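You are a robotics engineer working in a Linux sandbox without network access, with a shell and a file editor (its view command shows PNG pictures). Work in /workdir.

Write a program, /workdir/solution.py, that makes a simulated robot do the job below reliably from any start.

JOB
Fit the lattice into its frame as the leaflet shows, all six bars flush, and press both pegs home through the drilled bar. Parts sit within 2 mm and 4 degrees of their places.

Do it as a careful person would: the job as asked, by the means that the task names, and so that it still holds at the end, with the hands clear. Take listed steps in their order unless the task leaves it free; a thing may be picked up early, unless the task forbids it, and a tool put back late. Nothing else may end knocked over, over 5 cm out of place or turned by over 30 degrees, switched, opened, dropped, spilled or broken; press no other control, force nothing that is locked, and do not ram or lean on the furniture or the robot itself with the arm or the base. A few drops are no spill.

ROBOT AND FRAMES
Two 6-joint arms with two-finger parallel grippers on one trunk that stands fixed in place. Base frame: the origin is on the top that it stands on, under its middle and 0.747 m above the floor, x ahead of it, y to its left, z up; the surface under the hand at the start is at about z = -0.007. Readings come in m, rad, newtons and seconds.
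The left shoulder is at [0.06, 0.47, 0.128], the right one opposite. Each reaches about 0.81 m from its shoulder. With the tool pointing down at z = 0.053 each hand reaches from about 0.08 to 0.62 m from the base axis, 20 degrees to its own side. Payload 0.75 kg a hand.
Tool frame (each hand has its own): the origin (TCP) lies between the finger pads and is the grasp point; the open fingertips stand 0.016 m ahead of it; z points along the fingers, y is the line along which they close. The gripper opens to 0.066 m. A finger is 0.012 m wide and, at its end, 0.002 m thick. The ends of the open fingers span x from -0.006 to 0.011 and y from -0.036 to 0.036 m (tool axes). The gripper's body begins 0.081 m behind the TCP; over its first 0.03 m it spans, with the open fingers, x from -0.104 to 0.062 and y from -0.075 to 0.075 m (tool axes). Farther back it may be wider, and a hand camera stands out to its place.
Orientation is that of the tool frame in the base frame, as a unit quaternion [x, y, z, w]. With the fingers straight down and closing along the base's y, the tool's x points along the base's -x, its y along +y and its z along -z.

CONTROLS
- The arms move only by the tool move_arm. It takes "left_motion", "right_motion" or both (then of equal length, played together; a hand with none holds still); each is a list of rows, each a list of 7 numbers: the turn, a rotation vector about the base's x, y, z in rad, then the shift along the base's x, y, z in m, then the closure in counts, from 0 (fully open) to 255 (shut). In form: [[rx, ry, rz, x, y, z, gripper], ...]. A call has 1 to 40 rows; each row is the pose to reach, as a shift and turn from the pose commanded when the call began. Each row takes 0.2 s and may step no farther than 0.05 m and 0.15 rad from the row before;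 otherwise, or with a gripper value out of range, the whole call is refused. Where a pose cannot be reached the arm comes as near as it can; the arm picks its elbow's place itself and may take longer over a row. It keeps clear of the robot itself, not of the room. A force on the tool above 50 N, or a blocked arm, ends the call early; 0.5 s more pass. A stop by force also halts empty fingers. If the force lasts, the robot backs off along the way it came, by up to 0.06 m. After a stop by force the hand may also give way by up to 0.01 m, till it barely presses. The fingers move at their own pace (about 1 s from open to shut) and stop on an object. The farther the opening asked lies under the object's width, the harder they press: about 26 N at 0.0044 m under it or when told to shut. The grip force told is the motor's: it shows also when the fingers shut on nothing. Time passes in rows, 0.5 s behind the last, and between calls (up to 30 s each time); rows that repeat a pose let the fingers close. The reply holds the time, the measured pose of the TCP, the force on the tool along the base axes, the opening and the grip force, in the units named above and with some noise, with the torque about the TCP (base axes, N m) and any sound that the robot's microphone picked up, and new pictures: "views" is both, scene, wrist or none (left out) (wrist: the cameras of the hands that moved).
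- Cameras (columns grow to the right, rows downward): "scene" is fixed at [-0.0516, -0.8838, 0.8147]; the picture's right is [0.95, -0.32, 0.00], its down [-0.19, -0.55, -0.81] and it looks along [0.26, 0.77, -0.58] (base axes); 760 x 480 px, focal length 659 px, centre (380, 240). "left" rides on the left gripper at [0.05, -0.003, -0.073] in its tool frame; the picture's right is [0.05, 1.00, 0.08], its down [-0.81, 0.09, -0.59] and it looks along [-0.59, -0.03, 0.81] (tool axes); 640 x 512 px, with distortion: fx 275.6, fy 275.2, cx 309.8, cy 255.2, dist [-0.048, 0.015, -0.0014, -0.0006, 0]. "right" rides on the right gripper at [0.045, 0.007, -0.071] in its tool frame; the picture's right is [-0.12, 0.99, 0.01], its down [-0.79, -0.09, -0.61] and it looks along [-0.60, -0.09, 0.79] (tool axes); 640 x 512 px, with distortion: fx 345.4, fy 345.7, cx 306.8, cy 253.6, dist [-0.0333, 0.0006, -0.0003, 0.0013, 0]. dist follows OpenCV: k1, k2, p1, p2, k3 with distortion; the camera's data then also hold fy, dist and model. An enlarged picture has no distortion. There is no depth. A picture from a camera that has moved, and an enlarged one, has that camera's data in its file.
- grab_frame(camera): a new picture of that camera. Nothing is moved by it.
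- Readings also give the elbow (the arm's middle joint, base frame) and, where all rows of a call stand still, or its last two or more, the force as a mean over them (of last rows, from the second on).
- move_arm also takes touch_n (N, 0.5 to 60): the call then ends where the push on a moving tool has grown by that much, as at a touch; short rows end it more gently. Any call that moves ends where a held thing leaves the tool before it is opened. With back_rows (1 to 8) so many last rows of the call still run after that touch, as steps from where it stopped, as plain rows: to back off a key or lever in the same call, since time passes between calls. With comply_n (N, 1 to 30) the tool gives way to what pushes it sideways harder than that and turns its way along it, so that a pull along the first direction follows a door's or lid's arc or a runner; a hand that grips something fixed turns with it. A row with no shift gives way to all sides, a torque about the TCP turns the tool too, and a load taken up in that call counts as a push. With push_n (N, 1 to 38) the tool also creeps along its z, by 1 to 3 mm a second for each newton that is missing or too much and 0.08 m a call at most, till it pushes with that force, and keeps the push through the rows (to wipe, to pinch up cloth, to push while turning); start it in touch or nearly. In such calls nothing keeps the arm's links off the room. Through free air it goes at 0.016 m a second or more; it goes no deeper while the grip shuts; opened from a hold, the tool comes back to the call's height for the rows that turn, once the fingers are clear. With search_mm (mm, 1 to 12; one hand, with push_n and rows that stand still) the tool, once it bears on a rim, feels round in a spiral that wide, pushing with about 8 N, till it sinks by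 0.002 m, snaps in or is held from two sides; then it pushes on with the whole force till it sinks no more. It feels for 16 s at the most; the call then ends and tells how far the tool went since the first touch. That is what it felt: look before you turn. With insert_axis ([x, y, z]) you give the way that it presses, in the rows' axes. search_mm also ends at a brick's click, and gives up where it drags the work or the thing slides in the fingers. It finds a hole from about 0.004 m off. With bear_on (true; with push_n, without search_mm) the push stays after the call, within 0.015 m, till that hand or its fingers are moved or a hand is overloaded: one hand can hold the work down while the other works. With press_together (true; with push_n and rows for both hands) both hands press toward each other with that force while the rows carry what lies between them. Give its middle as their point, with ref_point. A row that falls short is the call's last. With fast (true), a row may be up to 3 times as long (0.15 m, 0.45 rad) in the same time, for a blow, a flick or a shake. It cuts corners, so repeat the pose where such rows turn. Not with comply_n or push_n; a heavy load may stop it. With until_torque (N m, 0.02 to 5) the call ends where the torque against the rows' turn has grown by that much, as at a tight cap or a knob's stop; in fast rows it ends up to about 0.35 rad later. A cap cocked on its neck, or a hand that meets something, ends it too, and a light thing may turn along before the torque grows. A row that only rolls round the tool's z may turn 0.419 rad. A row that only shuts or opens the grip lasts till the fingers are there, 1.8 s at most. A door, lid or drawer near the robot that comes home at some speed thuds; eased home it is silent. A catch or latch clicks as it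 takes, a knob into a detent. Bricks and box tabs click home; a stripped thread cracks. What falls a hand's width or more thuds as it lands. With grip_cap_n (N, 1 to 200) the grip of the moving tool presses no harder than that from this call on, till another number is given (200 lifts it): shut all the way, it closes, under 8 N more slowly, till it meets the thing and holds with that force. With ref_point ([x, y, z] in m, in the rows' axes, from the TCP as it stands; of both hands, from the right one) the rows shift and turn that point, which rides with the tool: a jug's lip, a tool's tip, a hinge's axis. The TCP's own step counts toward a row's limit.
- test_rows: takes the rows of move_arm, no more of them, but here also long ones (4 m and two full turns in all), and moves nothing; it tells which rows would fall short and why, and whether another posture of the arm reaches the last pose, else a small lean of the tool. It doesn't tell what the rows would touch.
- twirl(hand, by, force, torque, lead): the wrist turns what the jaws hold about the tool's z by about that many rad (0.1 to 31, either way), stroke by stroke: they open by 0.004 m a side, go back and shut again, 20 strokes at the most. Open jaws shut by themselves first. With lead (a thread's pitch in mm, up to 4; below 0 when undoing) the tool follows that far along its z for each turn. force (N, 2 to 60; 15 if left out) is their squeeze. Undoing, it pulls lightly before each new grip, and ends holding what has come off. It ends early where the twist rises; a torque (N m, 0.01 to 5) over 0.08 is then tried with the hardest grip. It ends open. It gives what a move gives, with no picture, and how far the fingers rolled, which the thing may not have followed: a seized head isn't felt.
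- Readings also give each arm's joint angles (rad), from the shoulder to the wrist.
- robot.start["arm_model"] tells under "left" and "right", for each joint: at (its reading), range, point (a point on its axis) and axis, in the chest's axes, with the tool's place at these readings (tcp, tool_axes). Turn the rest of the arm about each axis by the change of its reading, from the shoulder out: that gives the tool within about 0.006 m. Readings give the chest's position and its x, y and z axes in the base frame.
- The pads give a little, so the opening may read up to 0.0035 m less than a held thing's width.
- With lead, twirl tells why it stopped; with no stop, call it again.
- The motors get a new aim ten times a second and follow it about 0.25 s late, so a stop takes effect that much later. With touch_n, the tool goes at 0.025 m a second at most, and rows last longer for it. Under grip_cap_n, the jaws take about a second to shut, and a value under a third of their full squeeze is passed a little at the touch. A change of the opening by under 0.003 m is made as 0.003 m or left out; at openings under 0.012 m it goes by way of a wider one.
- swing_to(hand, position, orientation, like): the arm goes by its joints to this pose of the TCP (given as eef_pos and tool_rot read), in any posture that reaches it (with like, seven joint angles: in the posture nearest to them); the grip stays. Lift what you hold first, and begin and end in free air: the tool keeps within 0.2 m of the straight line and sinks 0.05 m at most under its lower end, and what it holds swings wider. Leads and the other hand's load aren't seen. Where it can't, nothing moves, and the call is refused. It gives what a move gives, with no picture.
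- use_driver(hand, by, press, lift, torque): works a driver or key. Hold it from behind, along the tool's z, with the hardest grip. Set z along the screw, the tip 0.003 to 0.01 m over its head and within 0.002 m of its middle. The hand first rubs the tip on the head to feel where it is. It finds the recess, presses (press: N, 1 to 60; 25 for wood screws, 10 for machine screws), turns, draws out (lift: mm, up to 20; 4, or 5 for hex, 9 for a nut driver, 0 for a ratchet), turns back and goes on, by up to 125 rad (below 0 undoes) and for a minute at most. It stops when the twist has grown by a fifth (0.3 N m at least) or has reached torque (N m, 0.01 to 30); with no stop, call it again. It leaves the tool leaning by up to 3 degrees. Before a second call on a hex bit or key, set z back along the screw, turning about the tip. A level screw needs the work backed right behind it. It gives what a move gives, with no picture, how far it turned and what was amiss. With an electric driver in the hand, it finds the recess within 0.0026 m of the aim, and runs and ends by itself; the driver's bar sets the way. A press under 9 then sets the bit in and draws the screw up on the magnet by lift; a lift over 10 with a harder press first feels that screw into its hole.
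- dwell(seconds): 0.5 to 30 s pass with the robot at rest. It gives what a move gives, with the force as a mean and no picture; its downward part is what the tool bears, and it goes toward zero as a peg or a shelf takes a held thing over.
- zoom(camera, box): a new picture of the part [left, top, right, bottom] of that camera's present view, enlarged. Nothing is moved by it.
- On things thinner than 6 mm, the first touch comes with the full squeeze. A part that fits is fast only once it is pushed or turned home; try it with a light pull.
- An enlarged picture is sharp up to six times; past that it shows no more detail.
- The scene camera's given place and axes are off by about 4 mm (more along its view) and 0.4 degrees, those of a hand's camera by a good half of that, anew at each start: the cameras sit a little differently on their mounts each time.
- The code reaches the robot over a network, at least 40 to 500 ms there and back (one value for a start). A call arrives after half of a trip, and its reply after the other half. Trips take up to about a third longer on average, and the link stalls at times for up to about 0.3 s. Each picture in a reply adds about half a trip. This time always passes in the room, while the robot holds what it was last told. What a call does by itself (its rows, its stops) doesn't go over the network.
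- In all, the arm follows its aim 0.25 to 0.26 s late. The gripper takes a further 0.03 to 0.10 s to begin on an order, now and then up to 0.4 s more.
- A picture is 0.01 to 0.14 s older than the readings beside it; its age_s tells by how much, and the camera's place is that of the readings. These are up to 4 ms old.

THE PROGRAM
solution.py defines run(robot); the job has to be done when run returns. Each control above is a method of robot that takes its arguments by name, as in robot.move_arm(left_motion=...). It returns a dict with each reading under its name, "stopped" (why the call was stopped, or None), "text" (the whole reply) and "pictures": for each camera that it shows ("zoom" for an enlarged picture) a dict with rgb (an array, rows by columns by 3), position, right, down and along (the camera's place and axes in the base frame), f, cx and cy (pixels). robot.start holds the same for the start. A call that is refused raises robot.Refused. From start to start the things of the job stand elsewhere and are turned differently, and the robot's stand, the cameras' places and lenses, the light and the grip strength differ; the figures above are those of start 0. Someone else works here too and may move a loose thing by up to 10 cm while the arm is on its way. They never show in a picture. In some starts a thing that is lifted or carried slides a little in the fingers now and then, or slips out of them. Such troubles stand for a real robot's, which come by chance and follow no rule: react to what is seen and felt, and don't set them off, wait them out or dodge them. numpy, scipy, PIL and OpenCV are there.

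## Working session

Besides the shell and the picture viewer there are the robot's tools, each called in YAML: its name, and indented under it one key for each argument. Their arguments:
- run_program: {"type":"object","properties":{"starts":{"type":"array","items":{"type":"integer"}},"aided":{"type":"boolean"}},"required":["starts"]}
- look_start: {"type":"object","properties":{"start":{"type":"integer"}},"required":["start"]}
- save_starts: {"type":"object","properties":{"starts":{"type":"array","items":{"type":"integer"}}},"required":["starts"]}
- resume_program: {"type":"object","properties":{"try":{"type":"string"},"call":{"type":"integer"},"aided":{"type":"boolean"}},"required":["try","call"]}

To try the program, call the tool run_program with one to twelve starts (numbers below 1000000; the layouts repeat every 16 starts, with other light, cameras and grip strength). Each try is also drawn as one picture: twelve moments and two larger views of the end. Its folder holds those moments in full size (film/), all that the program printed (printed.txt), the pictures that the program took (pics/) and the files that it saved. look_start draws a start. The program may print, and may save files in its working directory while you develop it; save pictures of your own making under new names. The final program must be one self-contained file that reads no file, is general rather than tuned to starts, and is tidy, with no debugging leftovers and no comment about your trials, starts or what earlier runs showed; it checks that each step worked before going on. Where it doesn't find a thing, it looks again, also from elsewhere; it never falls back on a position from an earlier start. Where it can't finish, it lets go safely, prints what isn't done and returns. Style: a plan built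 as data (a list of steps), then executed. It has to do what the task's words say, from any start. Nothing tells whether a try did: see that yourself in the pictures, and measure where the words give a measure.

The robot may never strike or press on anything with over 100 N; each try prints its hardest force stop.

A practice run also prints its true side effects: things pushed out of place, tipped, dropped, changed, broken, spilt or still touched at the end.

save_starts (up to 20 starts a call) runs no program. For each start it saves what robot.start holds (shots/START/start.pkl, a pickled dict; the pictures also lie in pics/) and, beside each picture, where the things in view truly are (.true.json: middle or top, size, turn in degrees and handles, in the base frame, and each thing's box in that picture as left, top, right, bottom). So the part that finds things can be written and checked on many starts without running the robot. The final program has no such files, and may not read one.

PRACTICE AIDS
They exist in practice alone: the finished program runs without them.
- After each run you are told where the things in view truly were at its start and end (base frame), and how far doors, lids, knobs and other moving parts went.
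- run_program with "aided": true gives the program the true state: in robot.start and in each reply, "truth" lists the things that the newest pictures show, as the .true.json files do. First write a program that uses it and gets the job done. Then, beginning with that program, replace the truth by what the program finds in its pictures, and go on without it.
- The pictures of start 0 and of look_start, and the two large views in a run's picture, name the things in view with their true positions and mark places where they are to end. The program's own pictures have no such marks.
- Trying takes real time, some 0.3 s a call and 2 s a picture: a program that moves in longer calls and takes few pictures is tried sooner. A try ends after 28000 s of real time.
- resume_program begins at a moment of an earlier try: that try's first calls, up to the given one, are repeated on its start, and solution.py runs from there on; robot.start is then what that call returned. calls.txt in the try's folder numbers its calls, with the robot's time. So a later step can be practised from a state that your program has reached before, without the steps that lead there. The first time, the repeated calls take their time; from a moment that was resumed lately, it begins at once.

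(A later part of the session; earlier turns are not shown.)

View /workdir/v/m.png

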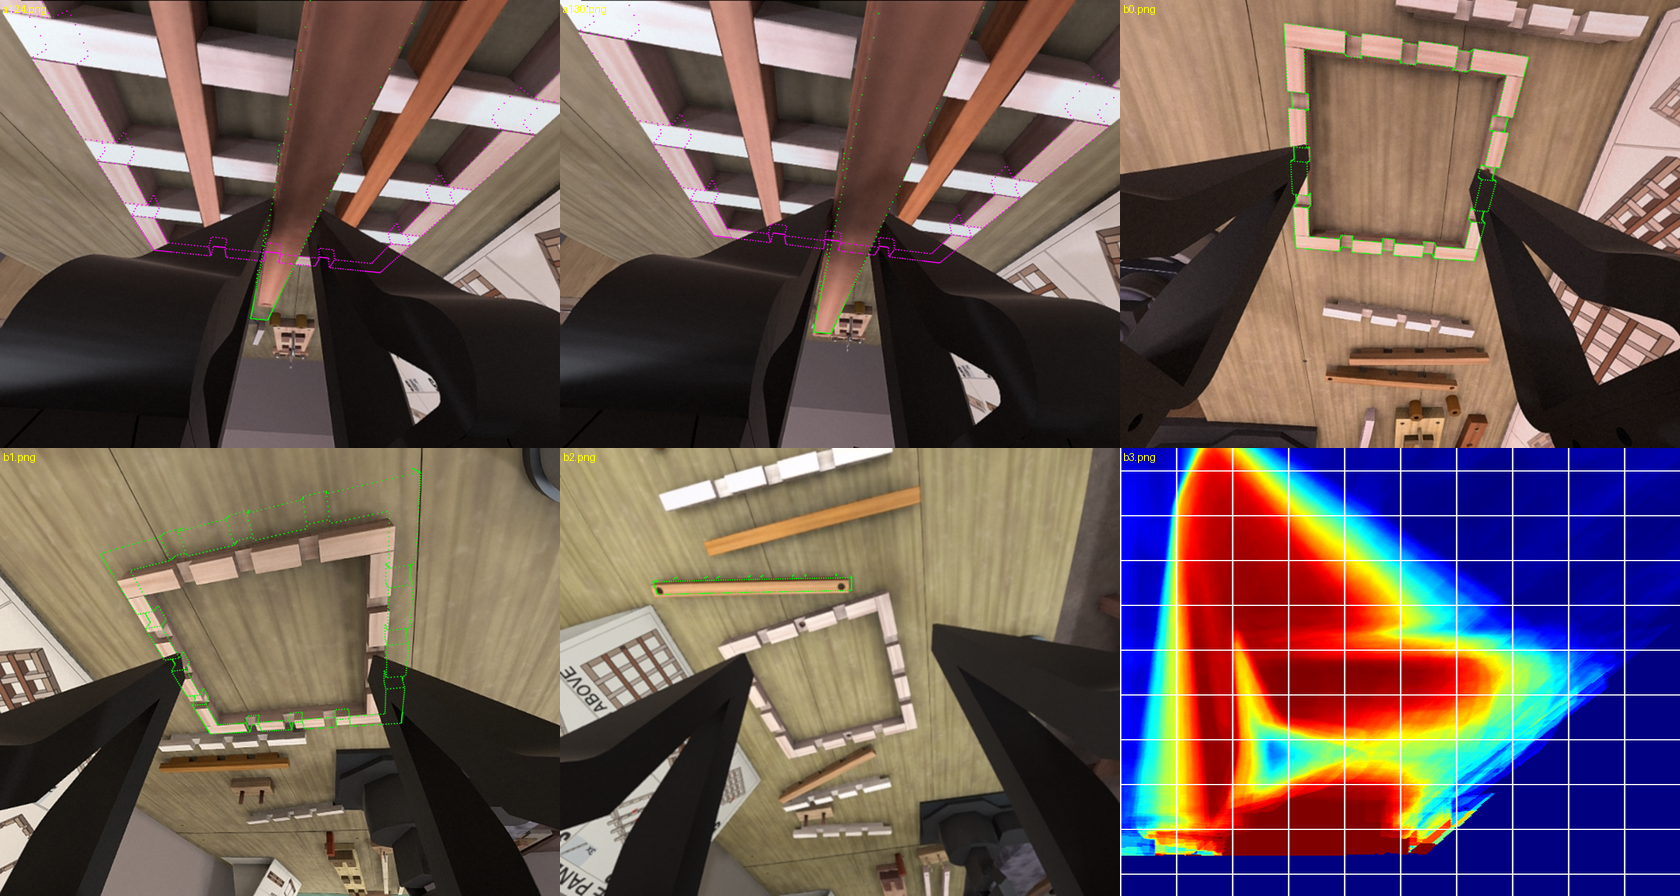

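```bash
cd /workdir && wc -l src/*.py && cat src/a_geo.py src/b_vis.py
```

```text
   88 src/a_geo.py
  279 src/b_vis.py
  201 src/c_arm.py
  169 src/d_bench.py
  419 src/e_job.py
 1156 total
"""Fits a six-bar lattice into its frame and pegs it.

The hand cameras map the table and calibrate both arms against the frame. Every part is then
measured from close by, picked, measured again in the hand, seated and checked in a picture.
"""
import itertools
from collections import namedtuple

import cv2
import numpy as np
from scipy.spatial.transform import Rotation

# Proportions of the kit, as fractions of the frame's side. The side itself is measured.
WIDTH, HEIGHT, RAIL, SPACING, NOTCH, LAP = 0.0634, 0.0975, 0.0761, 0.229, 0.0652, 0.0768
UPPER_CUT, LOWER_CUT = 0.0483, 0.0499
HOLE_AT, PEG_RADIUS, PEG_LENGTH = 0.462, 0.016, 0.144
BLOCK, PEG_AT, PEG_FOOT = (0.339, 0.153, 0.085), 0.085, 0.0425


class Trouble(Exception):
    """A step did not work out."""


# ---------------------------------------------------------------- poses (4 x 4 matrices)

def turn(vector):
    return cv2.Rodrigues(np.asarray(vector, float))[0]


def turn_of(R):
    return Rotation.from_matrix(R).as_rotvec()


def pose(R, p=(0, 0, 0)):
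    T = np.eye(4)
    T[:3, :3], T[:3, 3] = R, p
    return T


def flat(x, y, z, yaw=0.0):
    return pose(turn([0, 0, yaw]), [x, y, z])


def inv(T):
    return pose(T[:3, :3].T, -T[:3, :3].T @ T[:3, 3])


def apply(T, points):
    return np.asarray(points) @ T[:3, :3].T + T[:3, 3]


def shifted(T, shift):
    return pose(T[:3, :3], T[:3, 3] + shift)


def raised(T, dz):
    return shifted(T, [0, 0, dz])


def nudged(T, step):
    """T after a shift step[:3] and a turn step[3:] about its own origin, both in base axes."""
    return pose(turn(step[3:]) @ T[:3, :3], T[:3, 3] + step[:3])


def gap(A, B):
    """The step that nudges B to A."""
    return np.r_[A[:3, 3] - B[:3, 3], turn_of(A[:3, :3] @ B[:3, :3].T)]


def yaw_of(T):
    return np.arctan2(-T[0, 1], T[1, 1])


def wrap(angle, period=2 * np.pi):
    return (angle + period / 2) % period - period / 2


def norm(v):
    return np.linalg.norm(v, axis=-1)


def unit(v):
    return v / (norm(v)[..., None] + 1e-12)


def hand_turn(yaw, lean=0.0):
    """A hand that points down, its camera looking along yaw, its fingers swung that way by lean."""
    return turn([0, 0, yaw]) @ turn([0, -lean, 0]) @ np.diag([-1.0, 1.0, -1.0])


# ---------------------------------------------------------------- seeing

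LIGHT = np.array([0.3, 0.35, 0.35])
RED = np.array([1.0, -0.4, -0.6])
WARM = LIGHT + 2 * RED


class View:
    """A picture with its camera model."""

    def __init__(self, picture):
        self.rgb = np.asarray(picture['rgb'])[..., :3].astype(np.float32)
        axes = np.column_stack([picture['right'], picture['down'], picture['along']])
        self.pose = pose(Rotation.from_matrix(axes).as_matrix(), picture['position'])
        self.focal = np.array([picture['f'], picture.get('fy', picture['f'])])
        self.centre = np.array([picture['cx'], picture['cy']]) - 0.5
        self.dist = np.asarray(picture.get('dist', np.zeros(5)), float)
        self.size = np.array(self.rgb.shape[1::-1])
        self.arm = self.joints = None
        soft = cv2.GaussianBlur(self.rgb, (0, 0), 1.0)
        top = soft.max(2)
        black = (top < 0.36 * np.percentile(top, 75)) & (top - soft.min(2) < 8 + 0.25 * top)
        black = cv2.morphologyEx(black.astype(np.uint8), cv2.MORPH_OPEN, np.ones((7, 7)))
        self.robot_mask = black.astype(np.float32)

    def project(self, points):
        local = apply(inv(self.pose), points)
        depth = np.maximum(local[..., 2], 1e-3)
        x, y = local[..., 0] / depth, local[..., 1] / depth
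        k1, k2, p1, p2, k3 = self.dist
        r = np.minimum(x * x + y * y, 3.0)
        near = r < 3.0
        u = x * k + near * (2 * p1 * x * y + p2 * (r + 2 * x * x))
        v = y * k + near * (2 * p2 * x * y + p1 * (r + 2 * y * y))
        return np.stack([u, v], -1) * self.focal + self.centre

    def sample(self, uv, image=None):
        image = self.rgb if image is None else image
        where = uv.reshape(len(uv), -1, 2).astype(np.float32)
        values = cv2.remap(image, where, None, cv2.INTER_LINEAR, borderMode=cv2.BORDER_REPLICATE)
        return values.reshape(uv.shape[:-1] + image.shape[2:])

    def shows(self, uv):
        """Which pixels lie in the picture and are not covered by the robot."""
        return ((uv > 2) & (uv < self.size - 3)).all(-1) & (self.sample(uv, self.robot_mask) < 0.3)


class Timber:
    """A box with box-shaped cuts. Its top stands out from its surroundings by the tint."""

    def __init__(self, size, cuts, tint):
        self.half, self.tint = np.array(size) / 2, tint
        cuts = np.clip(np.reshape(cuts, (-1, 2, 3)), -self.half, self.half)
        ticks = [np.unique(np.r_[-h, h, cuts[..., a].ravel()].round(9)) for a, h in enumerate(self.half)]
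        middles = np.stack(np.meshgrid(*[(t[1:] + t[:-1]) / 2 for t in ticks], indexing='ij'), -1)
        solid = np.ones(middles.shape[:3], bool)
        for low, high in cuts:
            solid &= ~((middles > low) & (middles < high)).all(-1)
        self.boxes = np.array([[[ticks[a][cell[a] + e] for a in range(3)] for e in (0, 1)]
                               for cell in np.argwhere(solid)])
        rows, axis = [], np.eye(3)
        for a, b, c in ((0, 1, 2), (1, 2, 0), (2, 0, 1)):
            cells = np.pad(solid, 1).transpose(a, b, c)
            for i, j, k in np.ndindex(len(ticks[a]) - 1, len(ticks[b]), len(ticks[c])):
                around = cells[i + 1, j:j + 2, k:k + 2]
                if around.sum() != 1:
                    continue
                out_b, out_c = 1 - 2 * np.argwhere(around)[0]
                low, high = ticks[a][i:i + 2]
                count = max(14 if a == 1 and abs(ticks[0][k]) == ticks[0][-1] else 1, round((high - low) / 0.003))
                for s in low + (np.arange(count) + 0.5) * (high - low) / count:
                    point = s * axis[a] + ticks[b][j] * axis[b] + ticks[c][k] * axis[c]
                    rows.append([point, axis[a], out_b * axis[b], out_c * axis[c]])
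        self.rim = np.array(rows).transpose(1, 0, 2)

    def hides(self, T, view, points):
        """Which of the points this piece covers in the view."""
        points = apply(inv(T), points)
        ray = apply(inv(T), view.pose[:3, 3]) - points
        scale = norm(ray)[:, None] / np.where(np.abs(ray) < 1e-9, 1e-9, ray)
        enter, leave = 0.0003, norm(ray)[:, None]
        for a in range(3):
            t0, t1 = [(self.boxes[None, :, e, a] - points[:, a, None]) * scale[:, a, None] for e in (0, 1)]
            enter, leave = np.maximum(enter, np.minimum(t0, t1)), np.minimum(leave, np.maximum(t0, t1))
        return (leave > enter).any(1)

    def edges(self, T, view):
        """Edge points that face the camera, each with its direction, its inner side and its tint."""
        points, along, one, two = self.rim @ T[:3, :3].T
        points = points + T[:3, 3]
        ray = unit(view.pose[:3, 3] - points)
        a, b = (ray * one).sum(1), (ray * two).sum(1)
        swap = (b + 2 * (two[:, 2] > 0.7) * (b > 0) > a + 2 * (one[:, 2] > 0.7) * (a > 0))[:, None]
        face, inward = np.where(swap, two, one), -np.where(swap, one, two)
        top = face[:, 2] > 0.7
        keep = (np.maximum(a, b) > 0.12) & (inward[:, 2] < 0.7) & ~self.hides(T, view, points)
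        return points[keep], along[keep], inward[keep], np.outer(top[keep], self.tint)


class Dowel:
    """A dark cylinder along its z axis."""

    def __init__(self, radius, length):
        self.half = np.array([radius, radius, length / 2])

    def edges(self, T, view):
        radius, _, half = self.half
        eye = apply(inv(T), view.pose[:3, 3])
        rows = [[[0, s * radius, z], [0, 0, 1], [0, -s, 0]]
                for s in (-1, 1) for z in np.linspace(-0.85, 0.85, 14) * half]
        for end, a in itertools.product((-1, 1), np.linspace(-1, 1, 7)):
            x, y = np.cos(a) * np.sign(half - end * eye[2]), np.sin(a)
            rows.append([[radius * x, radius * y, end * (half - 0.0004)], [-y, x, 0], [0, 0, -end]])
        facing = T @ flat(0, 0, 0, np.arctan2(eye[1], eye[0]))
        points, along, inward = np.array(rows).transpose(1, 0, 2) @ facing[:3, :3].T
        return points + T[:3, 3], along, inward, np.tile(-LIGHT, (len(points), 1))


def make_shape(kind, side):
    """The model of one kind of part, for a frame of this side."""
    top, half = HEIGHT / 2, NOTCH / 2
    lines = (-SPACING, 0, SPACING)
    from_above = [[(x - half, -1, top - UPPER_CUT), (x + half, 1, 1)] for x in lines]
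    from_below = [[(x - half, -1, -1), (x + half, 1, LOWER_CUT - top)] for x in lines]
    laps = [[(x - LAP, -1, -1), (x + LAP, 1, LOWER_CUT - top)] for x in (-0.5, 0.5)]
    if kind == 'peg':
        return Dowel(PEG_RADIUS * side, PEG_LENGTH * side)
    if kind == 'frame':
        window = [[(RAIL - 0.5, RAIL - 0.5, -1), (0.5 - RAIL, 0.5 - RAIL, 1)]]
        size, cuts = (1, 1, HEIGHT), window + from_above + np.array(from_above)[..., [1, 0, 2]].tolist()
    elif kind == 'block':
        size, cuts = BLOCK, []
    else:
        size, cuts = (1, WIDTH, HEIGHT), laps + (from_above if kind == 'pale' else from_below)
    return Timber(np.array(size) * side, np.array(cuts) * side, LIGHT if kind in ('frame', 'pale') else WARM)


Fit = namedtuple('Fit', 'pose support count cov')


def edge_hits(view, uv, tangent, normal, tint, reach):
    """The three strongest colour steps across each edge point: offsets in pixels, and strengths."""
    step = 0.5 if reach < 8 else 1.0
    s = np.arange(-np.ceil(reach) - 2, np.ceil(reach) + 2.01, step)
    line = uv[:, None] + s[:, None] * normal[:, None]
    profile = view.sample(line[:, :, None] + np.linspace(-1, 1, 5)[:, None] * tangent[:, None, None]).mean(2)
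    x = np.arange(-2, 2.01, step)
    kernel = x * np.exp(-x * x)
    slope = cv2.filter2D(profile, -1, kernel[None] / (kernel @ x), borderType=cv2.BORDER_REPLICATE)
    size = np.sqrt((slope * slope).mean(2) + 2 * slope.var(2))
    fitting = ((slope / (profile + 12) * tint[:, None]).sum(2) >= 0) & view.shows(line + 2 * normal[:, None])
    a, b, c = size[:, :-2], size[:, 1:-1], size[:, 2:]
    peaks = np.where((b > a) & (b >= c) & (b > 2.5) & (np.abs(s[1:-1]) <= reach) & fitting[:, 1:-1], b, 0)
    offsets = s[1:-1] + step * 0.5 * (a - c) / np.minimum(a - 2 * b + c, -1e-6)
    best = np.argsort(-peaks, 1)[:, :3]
    strength = np.take_along_axis(peaks, best, 1)
    strength *= strength > 0.25 * strength[:, :1]
    return np.where(strength > 0, np.take_along_axis(offsets, best, 1), 0), strength


def edge_evidence(shape, T, view, others, reach, tinted):
    """For each edge point in view: its motion with the pose, nearby hits, and its search range."""
    points, along, inward, tint = shape.edges(T, view)
    uv = view.project(points)
    keep = ((uv > 2) & (uv < view.size - 3)).all(1)
    for other, place in others:
        keep &= ~other.hides(place, view, points + 0.0004 * (unit(view.pose[:3, 3] - points) - inward) - [0, 0, 0.0008])
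    if keep.sum() < 3:
        return None
    points, along, inward, tint, uv = [x[keep] for x in (points, along, inward, tint, uv)]
    tangent = view.project(points + 0.0009 * along) - uv
    normal = unit(tangent[:, ::-1] * [1, -1])
    normal *= np.sign(((view.project(points + 0.001 * inward) - uv) * normal).sum(1) + 1e-9)[:, None]
    motion = np.stack([((view.project(points + 1e-5 * e) - uv) * normal).sum(1) / 1e-5 for e in np.eye(3)], 1)
    ranges = np.maximum(reach * norm(motion), 1.8)
    offsets, strength = edge_hits(view, uv, tangent, normal, tint * tinted, np.percentile(ranges, 80))
    motion = np.c_[motion, np.cross(points - T[:3, 3], motion)]
    return motion, offsets, strength / (strength + 6), ranges, view.shows(uv + 2 * normal)


def fit(shape, T, views, spread, others=(), reach=0.004, tinted=True):
    """Lays the shape's edges onto the pictures' edges.

    spread is how far the pose may be off, in the shape's own axes; others are the (shape, pose)
    pairs that may cover it. The support is the share of its visible edge points that were found.
    """
    first, axes = T, np.kron(np.eye(2), T[:3, :3])
    prior = axes @ np.diag(np.asarray(spread, float) ** -2) @ axes.T
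    for width in [w for w in (0.008, 0.008, 0.006, 0.004, 0.003, 0.002, 0.001, 0.001) if w <= reach]:
        evidence = [e for e in (edge_evidence(shape, T, view, others, width, tinted) for view in views) if e]
        if not evidence:
            return Fit(T, 0.0, 0, np.linalg.inv(prior))
        motion, offsets, trust, ranges, shown = [np.concatenate(x) for x in zip(*evidence)]
        step, pull, index = np.zeros(6), prior @ gap(first, T), np.arange(len(motion))
        for share in (0.6, 0.5, 0.4, 0.3, 0.3, 0.3):
            sigma = share * ranges
            likely = trust * np.exp(-0.5 * ((offsets - (motion @ step)[:, None]) / sigma[:, None]) ** 2)
            weight = likely.max(1) / (2 * sigma) ** 2
            information = motion.T @ (motion * weight[:, None]) + prior
            step = np.linalg.solve(information, motion.T @ (weight * offsets[index, likely.argmax(1)]) + pull)
        T = nudged(T, step)
    found = likely.max(1) > 0.1
    return Fit(T, found.sum() / max((shown | found).sum(), 8), found.sum(), np.linalg.inv(information))


def merit(found):
    return found.support * min(1, found.count / 30)


def fit_along(shape, T, views, spread, others=()):
    """The best of several fits along the shape's length, where its long edges give no hold."""
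    T = fit(shape, T, views, spread, others, reach=0.006).pose
    return max((fit(shape, T @ flat(x, 0, 0), views, spread, others, reach=0.003)
                for x in 0.005 * np.array([0, -1, 1, -2, 2, -3, 3, -4, 4, -5, 5])), key=merit)


def darkness(views, point, radius, cover=None):
    """How much darker a spot on a level face is than the wood round it: near 1 for a hole."""
    ring = np.array([[np.cos(a), np.sin(a), 0] for a in np.arange(8) * np.pi / 4]) * radius
    values = []
    for view in views:
        uv = view.project(point + np.array([0.4 * ring, 1.6 * ring]))
        steep = unit(view.pose[:3, 3] - point)[2] > 0.75
        if steep and view.shows(uv[1]).all() and not (cover and cover[0].hides(cover[1], view, point[None])[0]):
            inner, outer = np.median(view.sample(uv)[..., 0], axis=1)
            values.append(1 - inner / max(inner, outer, 1))
    return np.mean(values) if values else 0.0


class Chart:
    """Pictures laid onto a level plane, as if seen from straight above."""
    CELL = 0.002

    def __init__(self, views, z, low, high):
        self.z, self.low, self.layers = z, low, []
        x, y = [np.arange(a, b, self.CELL) for a, b in zip(low, high)]
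        grid = np.stack(np.broadcast_arrays(x[None], y[:, None], z), -1)
        for view in views:
            uv = view.project(grid)
            shown = cv2.erode(view.shows(uv).astype(np.uint8), np.ones((5, 5)))
            weight = shown * unit(view.pose[:3, 3] - grid)[..., 2] ** 8
            self.layers.append((cv2.GaussianBlur(np.log(view.sample(uv) + 12), (0, 0), 0.9), weight))

    def inflow(self, tint):
        """Summed over a patch, this tells how steadily the tint grows across the patch's outline."""
        total = 0
        for colour, weight in self.layers:
            dy, dx = np.gradient(colour @ tint)
            size = np.hypot(dx, dy) + 0.04
            total = total - weight * (np.gradient(dx / size, axis=1) + np.gradient(dy / size, axis=0))
        return (total / (0.02 + sum(weight for _, weight in self.layers))).astype(np.float32)

    def matches(self, shape, count, span=180):
        """The (score, pose) pairs where the outline of the shape's top fits best."""
        r = int(norm(shape.half[:2]) / self.CELL) + 2
        stencil = np.zeros((8 * r + 1, 8 * r + 1), np.float32)
        tops = shape.boxes[shape.boxes[:, 1, 2] > shape.half[2] - 1e-6]
        for (x0, y0, _), (x1, y1, _) in np.round(tops / self.CELL * 4 + 4 * r + 0.5).astype(int):
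            stencil[y0:y1, x0:x1] = 1
        outline = sum(np.abs(np.diff(stencil, axis=a)).sum() for a in (0, 1)) / 4
        stencil, inflow = cv2.blur(stencil, (5, 5)) / outline, self.inflow(shape.tint)
        best, yaws = np.full_like(inflow, -1), np.zeros_like(inflow)
        for degrees in range(-span // 2, span // 2, 2):
            warp = cv2.getRotationMatrix2D((4 * r, 4 * r), -degrees, 0.25) - [0, 0, 3 * r]
            kernel = cv2.warpAffine(stencil, warp, (2 * r + 1, 2 * r + 1))
            score = cv2.filter2D(inflow, -1, kernel, borderType=cv2.BORDER_CONSTANT)
            yaws[score > best] = np.radians(degrees)
            best = np.maximum(best, score)
        rows, columns = np.indices(best.shape) * self.CELL
        places, found = columns + self.low[0] + 1j * (rows + self.low[1]), []
        for _ in range(count):
            j = np.unravel_index(best.argmax(), best.shape)
            found.append((best[j], flat(places[j].real, places[j].imag, self.z - shape.half[2], yaws[j])))
            away = (places - places[j]) * np.exp(-1j * yaws[j])
            best[(np.abs(away.real) < shape.half[0]) & (np.abs(away.imag) < 1.5 * shape.half[1])] = -1
        return found
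```

```bash
cd /workdir && cat src/c_arm.py src/d_bench.py
```

```text
# ---------------------------------------------------------------- the arms

JOINTS = [0, 1, 3, 4, 5, 6]
SAG = np.array([0, 0.014, 0.02, 0, -0.004, 0])  # where the soft joints rest, against their command
DRAG = np.array([0.004, 0.012, 0.010, 0.003, 0.004, 0.004])  # how far friction holds them back
STIFFNESS = np.array([170, 170, 160, 80, 80, 80])  # N m per rad
FULL_OPENING, HAND_LENGTH, FINGERTIP = 0.066, 0.2, 0.016
EASY_REACH, FULL_REACH = 0.52, 0.597  # from the shoulder to the wrist


class Arm:
    """One arm: its calibrated kinematics, and moves that allow for its sag and friction."""

    def __init__(self, robot, name):
        self.robot, self.name, self.sign = robot, name, 1 if name == 'left' else -1
        start = robot.start
        model, chest = start['arm_model'][name], np.array(start['chest position'])
        self.rest, self.range, points, axes = [np.array(model[key], float)[JOINTS]
                                               for key in ('at', 'range', 'point', 'axis')]
        self.points, self.axes = points + chest, unit(axes)
        self.shoulder = self.points[1]
        self.tip = pose(Rotation.from_matrix(np.transpose(model['tool_axes'])).as_matrix(), model['tcp'] + chest)
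        self.bias, self.mount, self.sag = np.zeros(6), np.zeros(6), SAG.copy()
        self.lens = inv(self.read_pose(start)) @ View(start['pictures'][name]).pose
        self.jaws, self.snaps = FULL_OPENING, 0
        self.note(start)
        self.command = self.forward(self.joints - SAG)[0]

    def read_pose(self, reply):
        return pose(Rotation.from_quat(reply[self.name + '_tool_rot']).as_matrix(), reply[self.name + '_eef_pos'])

    def note(self, reply):
        """Takes in the readings of a reply, and its picture if it has one."""
        picture = reply.get('pictures', {}).get(self.name)
        self.view = View(picture) if picture else None
        read = self.view.pose @ inv(self.lens) if picture else self.read_pose(reply)
        self.joints = self.inverse(read, np.array(reply[self.name + '_joint angles'])[JOINTS])
        self.opening, self.force = reply[self.name + '_opening'], np.array(reply[self.name + '_ft_force'])
        self.snaps += 'snap' in str(reply.get('heard'))
        if picture:
            self.view.arm, self.view.joints, self.view.pose = self, self.joints, self.camera(self.joints)[0]

    @property
    def tool(self):
        return self.forward(self.joints + self.bias)[0]

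    def forward(self, joints):
        """The tool's pose at these joint angles, and how it moves with each."""
        R, t, axes, points = np.eye(3), np.zeros(3), [], []
        for axis, point, angle in zip(self.axes, self.points, joints - self.rest):
            axes.append(R @ axis)
            points.append(R @ point + t)
            R = R @ turn(axis * angle)
            t = points[-1] - R @ point
        T = pose(R, t) @ self.tip
        return T, np.hstack([np.cross(axes, T[:3, 3] - points), axes]).T

    def camera(self, joints):
        """The camera's true pose at these readings, and how it moves with bias and mount."""
        T, motion = self.forward(joints + self.bias)
        C = T @ nudged(self.lens, self.mount)
        motion[:3] += np.cross(motion[3:].T, C[:3, 3] - T[:3, 3]).T
        return C, np.hstack([motion, np.kron(np.eye(2), T[:3, :3])])

    def wrist(self, T):
        """From the shoulder to the wrist."""
        return T[:3, 3] - HAND_LENGTH * T[:3, 2] - self.shoulder

    def bearings(self, T):
        """The way the arm points, and how far the hand is twisted against that."""
        x, y, _ = self.wrist(T)
        return np.arctan2(y, x), wrap(yaw_of(T) - np.arctan2(y, x))

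    def inverse(self, T, joints=None):
        wrist = self.wrist(T)
        T = shifted(T, unit(wrist) * min(0, FULL_REACH + 0.006 - norm(wrist)))
        if joints is None:
            bearing, twist = self.bearings(T)
            bend = np.arccos(min(norm(wrist) / (FULL_REACH + 0.009), 0.98))
            slope, dip = np.arccos(unit(wrist)[2]), np.arctan2(T[:2, 2] @ unit(wrist[:2]), -T[2, 2])
            joints = np.array([-self.sign * bearing, slope - bend - 0.2, 2 * bend + 0.2, 0,
                               max(np.pi - dip - slope - bend, 0.4), self.sign * twist])
        for _ in range(25):
            reached, motion = self.forward(joints)
            step = np.linalg.solve(motion.T @ motion + 1e-6 * np.eye(6), motion.T @ gap(T, reached))
            joints = joints + step * 0.3 / max(np.abs(step).max(), 0.3)
            joints[2] = max(joints[2], 0.25)
            if np.abs(step).max() < 1e-3:
                break
        return joints

    def strain(self, T):
        """How awkward a pose is for this arm; infinite where it is out of reach."""
        reach = norm(self.wrist(T))
        if reach > FULL_REACH or norm(self.wrist(T)[:2]) < 0.105:
            return np.inf
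        joints = self.inverse(T)
        if joints[4] < 0.3 or (joints < self.range[:, 0] + 0.12).any() or (joints > self.range[:, 1] - 0.12).any():
            return np.inf
        return (max(0, reach - EASY_REACH) / 0.06) ** 3 + (joints[5] / 3) ** 2 + 4 * max(0, 0.8 - joints[4]) ** 2

    def line(self, A, B, step):
        """Poses on the straight way from A to B, the hand twisting the way that the wrist allows."""
        a, b = sum(self.bearings(A)), sum(self.bearings(B))
        lean = turn([0, 0, -a]) @ A[:3, :3]
        tilt = turn_of(turn([0, 0, -b]) @ B[:3, :3] @ lean.T)
        shift = B[:3, 3] - A[:3, 3]
        count = int(max(norm(shift), np.hypot(b - a, norm(tilt)) / 3.5) / step) + 1
        return [pose(turn([0, 0, a + (b - a) * s]) @ turn(tilt * s) @ lean, A[:3, 3] + shift * s)
                for s in np.arange(1, count + 1) / count]

    def play(self, commands, **options):
        """Sends commanded poses as rows, split so as to keep within the limits of a row and a call."""
        commands = list(commands)
        closure = float(np.clip(255 * (1 - self.jaws / FULL_OPENING), 0, 255))
        while commands:
            rows, last = [], self.command
            while commands and len(rows) < 40 and norm(gap(last, self.command)[3:]) < 2.8:
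                step = gap(commands[0], last)
                parts = np.ceil(max(norm(step[:3]) / 0.048, norm(step[3:]) / 0.13))
                last = nudged(last, step / parts) if parts > 1 else commands.pop(0)
                rows.append(np.roll(gap(last, self.command), 3).tolist() + [closure])
            reply = self.robot.move_arm(**{self.name + '_motion': rows}, **({} if commands else options))
            self.command = last
            self.note(reply)
            if reply['stopped']:
                self.sag, self.command = SAG.copy(), self.forward(self.joints - SAG)[0]
                raise Trouble(f"the {self.name} arm stopped: {reply['stopped']}")

    def go(self, *goals, step=0.03, touching=False, push=0, look=False):
        """Moves through true tool poses, then presses down with up to push newtons.

        In free air it learns the joints' sag from where they end.
        """
        joints = self.joints + self.bias
        lead = np.clip((self.inverse(self.command, self.joints) - self.joints + self.sag) / DRAG, -1, 1)
        travel, commands = np.zeros(6), []
        for A, B in zip((self.tool,) + goals, goals):
            for T in self.line(A, B, step):
                change = self.inverse(T, joints) - joints
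                joints = joints + change
                lead, travel = np.clip(lead + change / 0.001, -1, 1), np.clip(travel + change / 0.005, -1, 1)
                aim = joints - self.bias - self.sag + DRAG * lead
                commands.append(self.forward(aim)[0])
        give = -self.forward(joints)[1][2] / STIFFNESS
        commands += [self.forward(aim + give * force)[0] for force in np.arange(push, 0, -1.5)[::-1]]
        self.play(commands + commands[-1:] * (2 * look), **({'views': 'wrist'} if look else {}))
        if not (touching or push):
            lag = self.joints - aim
            self.sag = np.where(np.abs(travel) > 0.99, lag + DRAG * travel, np.clip(self.sag, lag - DRAG, lag + DRAG))
            if np.abs(self.sag - SAG).max() > 0.15:
                self.sag, self.command = SAG.copy(), self.forward(self.joints - SAG)[0]
        return self.view

    def bear_down(self, force):
        """Presses down by this many newtons more."""
        aim, give = self.inverse(self.command, self.joints), -self.forward(self.joints)[1][2] / STIFFNESS
        self.play([self.forward(aim + give * force * share)[0] for share in (0.25, 0.5, 0.75, 1)])

    def steer(self, goal, point):
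        """The goal, tilted about a point so that the fine wrist joints make the sideways correction."""
        error = (self.wrist(self.tool) - self.wrist(goal)) * [1, 1, 0]
        lever = self.wrist(goal) + self.shoulder - point
        tilt = np.clip(np.cross([0, 0, 1], error) / lever[2], -0.025, 0.025)
        return pose(turn(tilt), point) @ flat(*-point) @ goal

    def grip(self, opening):
        self.jaws = opening
        self.play([self.command] * 2)


def calibrate(arms, sightings, frame, side):
    """Finds the joints' and cameras' offsets, with the frame's pose and side, from sightings of it.

    A sighting holds a view, the frame's pose in that camera for a side of 1, and its covariance.
    """
    spread = np.r_[np.tile([0.03] * 6 + [0.003] * 3 + [0.004] * 3, 2), np.ones(5)]
    wobble = np.diag([0.0005 ** 2] * 3 + [0.002 ** 2] * 3)
    for _ in range(5):
        offsets = np.concatenate([np.r_[arm.bias, arm.mount] for arm in arms] + [np.zeros(5)])
        information, pull = np.diag(spread ** -2), -offsets / spread ** 2
        for view, seen, cov in sightings:
            camera, camera_motion = view.arm.camera(view.joints)
            T = camera @ pose(seen[:3, :3], seen[:3, 3] * side)
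            ray, lever, motion = T[:3, 3] - camera[:3, 3], np.eye(6), np.zeros((6, 29))
            lever[:3, 3:] = np.cross(np.eye(3), ray).T
            first = 12 * arms.index(view.arm)
            motion[:, first:first + 12] = lever @ camera_motion
            motion[[0, 1, 2, 5], [24, 25, 26, 27]] = -1
            motion[:3, 28] = ray
            error, weight = gap(T, frame), np.linalg.inv(cov + lever @ wobble @ lever.T)
            weight /= 1 + error @ weight @ error / 20
            information += motion.T @ weight @ motion
            pull -= motion.T @ weight @ error
        step = np.linalg.solve(information, pull)
        for arm, part in zip(arms, step[:24].reshape(2, 2, 6)):
            arm.bias, arm.mount = arm.bias + part[0], arm.mount + part[1]
        frame, side = nudged(frame, np.r_[step[24:27], 0, 0, step[27]]), side * (1 + step[28])
    return frame, side


# ---------------------------------------------------------------- what is where

ON_TABLE = (0.005, 0.004, 0.003, 0.005, 0.005, 0.03)
ANYHOW = (0.02, 0.02, 0.02, 0.06, 0.06, 0.06)
NAMES = {'pale': 'pale bar', 'brown': 'brown bar', 'drilled': 'drilled bar', 'peg': 'peg'}
LINES = {'pale': (-1, 0, 1), 'brown': (-1, 1), 'drilled': (0,), 'peg': (-1, 1)}
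Part = namedtuple('Part', 'kind pose')
Place = namedtuple('Place', 'kind line')


class Assembly:
    """Shapes that move as one: (shape, pose within the whole) pairs."""

    def __init__(self, members):
        self.members = members

    def edges(self, T, view):
        return [np.concatenate(x) for x in zip(*[shape.edges(T @ at, view) for shape, at in self.members])]

    def hides(self, T, view, points):
        return np.any([shape.hides(T @ at, view, points) for shape, at in self.members], axis=0)


def spot_frame(view):
    """The frame in a picture from an uncalibrated camera: a fit for a frame of side 1, scaled to 0.24."""
    chart = Chart([view], 0.017, (-0.02, -0.38), (0.58, 0.42))
    found = [chart.matches(make_shape('frame', side), 1, span=90)[0] for side in np.arange(0.2, 0.275, 0.012)]
    found.sort(key=lambda match: -match[0])
    return max((fit(make_shape('frame', 0.24), T, [view], ANYHOW, reach=0.008) for _, T in found[:2]),
               key=lambda f: f.support)


class Bench:
    """The frame (its x axis through the two holes), the places filled so far, and the loose parts."""

    def __init__(self, frame, side, views):
        self.side, self.height = side, HEIGHT * side
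        self.shapes = {kind: make_shape(kind, side) for kind in ('frame', 'pale', 'brown', 'drilled', 'block', 'peg')}
        self.filled, self.loose, self.block, self.vacated = [], [], [], []
        floors = [[x * side, 0, (HEIGHT / 2 - UPPER_CUT) * side] for x in (-HOLE_AT, HOLE_AT)]
        ways = [frame, frame @ flat(0, 0, 0, np.pi / 2)]
        holes = [sum(darkness(views, p, PEG_RADIUS * side, (self.shapes['frame'], T)) for p in apply(T, floors))
                 for T in ways]
        say('holes', np.round(holes, 2))
        if abs(holes[0] - holes[1]) < 0.2:
            raise Trouble("the frame's holes are not seen")
        self.frame, self.origin = ways[np.argmax(holes)], frame[:3, 3]

    def seat(self, place):
        """Where the part of a place belongs, within the frame."""
        if place.kind == 'peg':
            return flat(place.line * HOLE_AT * self.side, 0, (PEG_LENGTH - HEIGHT) / 2 * self.side)
        return flat(0, 0, 0, np.pi / 2 * (place.kind == 'pale')) @ flat(0, place.line * SPACING * self.side, 0)

    def goal(self, place):
        return self.frame @ self.seat(place)

    def open_places(self, kind):
        return [Place(kind, line) for line in LINES[kind] if (kind, line) not in self.filled]

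    def stock(self, kind):
        parts = [part for part in self.loose if part.kind == kind]
        if not parts:
            raise Trouble(f'no loose {NAMES[kind]} is seen')
        return parts

    def take(self, part):
        self.loose = [other for other in self.loose if other is not part]
        self.vacated += [part] * (part.kind != 'peg')

    def is_free(self, T):
        """Whether a bar can lie at T with room for the fingers."""
        line = apply(T, np.outer(np.linspace(-0.5, 0.5, 20), [self.side, 0, 0]))
        things = [(self.shapes['frame'], self.frame)] + self.block + [(self.shapes[p.kind], p.pose) for p in self.loose]
        return all((np.abs(apply(inv(S), line)) - shape.half)[:, :2].max(1).min() > 0.018 for shape, S in things)

    def proud(self, T):
        """How far the two ends of a bar at T stand above the frame."""
        return apply(inv(self.frame) @ T, np.outer((-0.5, 0.5), [self.side, 0, 0]))[:, 2]

    def is_flush(self, place, view):
        found = fit(self.shapes[place.kind], self.goal(place), [view], (0.002, 0.0003, 0.005, 0.002, 0.05, 0.002),
                    [(self.panel(), self.frame)])
        say('CHECK', found, self.goal(place))
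        return found.support > 0.55 and self.proud(found.pose).max() < 0.002

    def panel(self):
        bars = [(self.shapes[p.kind], self.seat(p)) for p in self.filled if p.kind != 'peg']
        return Assembly([(self.shapes['frame'], np.eye(4))] + bars)

    def surroundings(self, T):
        """What may cover a part that lies at T."""
        near = [p for p in self.loose if p.kind != 'peg' and 0.015 < norm(gap(p.pose, T)[:3]) < self.side]
        return [(self.panel(), self.frame)] + self.block + [(self.shapes[p.kind], p.pose) for p in near]

    def follow_frame(self, view, held=()):
        """Measures the frame anew, as it slides a little whenever something is pressed into it."""
        panel = self.panel()
        found = fit(panel, self.frame, [view], (0.004, 0.004, 0.003, 0.004, 0.004, 0.02),
                    [(panel, self.frame), *held], reach=0.008)
        say('frame', found, self.frame)
        if merit(found) < 0.62:
            raise Trouble('the frame is not where it was')
        self.frame = found.pose

    def find_frame(self, chart, views):
        """Looks for the frame all over the table, in case it has been moved."""
        (_, T), = chart.matches(self.shapes['frame'], 1, span=90)
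        T = flat(*T[:3, 3], yaw_of(self.frame) + wrap(yaw_of(T) - yaw_of(self.frame), np.pi / 2))
        found = max((fit(self.panel(), guess, self.best_views(self.shapes['frame'], guess, views), ON_TABLE,
                         [(self.panel(), guess)], reach=0.008) for guess in (self.frame, T)), key=merit)
        say('refound', found, self.frame)
        if merit(found) < 0.6:
            raise Trouble('the frame is not seen')
        self.frame = flat(*found.pose[:3, 3], yaw_of(found.pose))

    def best_views(self, shape, T, views):
        def remoteness(view):
            return norm(view.pose[:3, 3] - T[:3, 3]) - view.shows(view.project(apply(T, shape.rim[0]))).mean()
        return sorted(views, key=remoteness)[:2]

    def search(self, shape, chart, views, count):
        """The likeliest places of this shape outside the frame, as (rating, pose) pairs."""
        rough = []
        for score, T in chart.matches(shape, 16):
            if score > 0.45 and np.abs(apply(inv(self.frame), T[:3, 3])).max() > self.side / 2:
                found, view = max(((fit(shape, T, [view], ON_TABLE), view) for view in self.best_views(shape, T, views)),
                                  key=lambda pair: merit(pair[0]))
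                rough.append((score + found.support / 2, score, found.pose, view))
        rough.sort(key=lambda match: -match[0])
        fine = [(score, fit_along(shape, T, [view], ON_TABLE)) for _, score, T, view in rough[:count]]
        return sorted(((score + found.support / 2, found.pose) for score, found in fine), key=lambda match: -match[0])

    def sort_of(self, kind, T, views):
        """Tells the drilled bar from the other brown ones."""
        ends = apply(T, [[x * self.side, 0, self.height / 2] for x in (-HOLE_AT, HOLE_AT)])
        holes = sum(darkness(views, end, PEG_RADIUS * self.side) for end in ends)
        if kind != 'pale': say('holes', round(holes, 2))
        return kind if kind == 'pale' else 'drilled' if holes > 0.35 else 'brown'

    def take_stock(self, views):
        """Finds the frame and the loose bars and pegs in pictures of the whole table."""
        chart = Chart(views, self.frame[2, 3] + self.height / 2, (-0.1, -0.72), (0.7, 0.78))
        self.find_frame(chart, views)
        self.loose, self.block = [], []
        for kinds in (['pale'], ['brown', 'drilled']):
            missing = sum(len(self.open_places(kind)) for kind in kinds)
            found = self.search(self.shapes[kinds[0]], chart, views, missing + 2) if missing else []
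            say(kinds[0], np.round([f[0] for f in found], 2))
            found = [T for rating, T in found
                     if rating > 1.08 and all(norm(gap(T, part.pose)[:3]) > 0.02 for part in self.loose)]
            self.loose += [Part(self.sort_of(kinds[0], T, views), T) for T in found[:missing]]
        self.find_pegs(chart, views)

    def find_pegs(self, chart, views):
        block, peg, options = self.shapes['block'], self.shapes['peg'], []
        for rating, T in self.search(block, chart, views, 3):
            middle = (PEG_FOOT + PEG_LENGTH / 2 - BLOCK[2] / 2) * self.side
            pegs = [fit(peg, T @ flat(x * self.side, 0, middle), self.best_views(block, T, views),
                        [0.001] * 3 + [0.02] * 3, [(block, T)], reach=0.002) for x in (-PEG_AT, PEG_AT)]
            options.append((rating + max(p.support for p in pegs) / 2, T, pegs))
        say('block', np.round([o[0] for o in options], 2))
        if options:
            _, T, pegs = max(options, key=lambda option: option[0])
            say('pegs', np.round([p.support for p in pegs], 2))
            self.block = [(block, T)]
            self.loose += [Part('peg', p.pose) for p in pegs if p.support > 0.45]
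```

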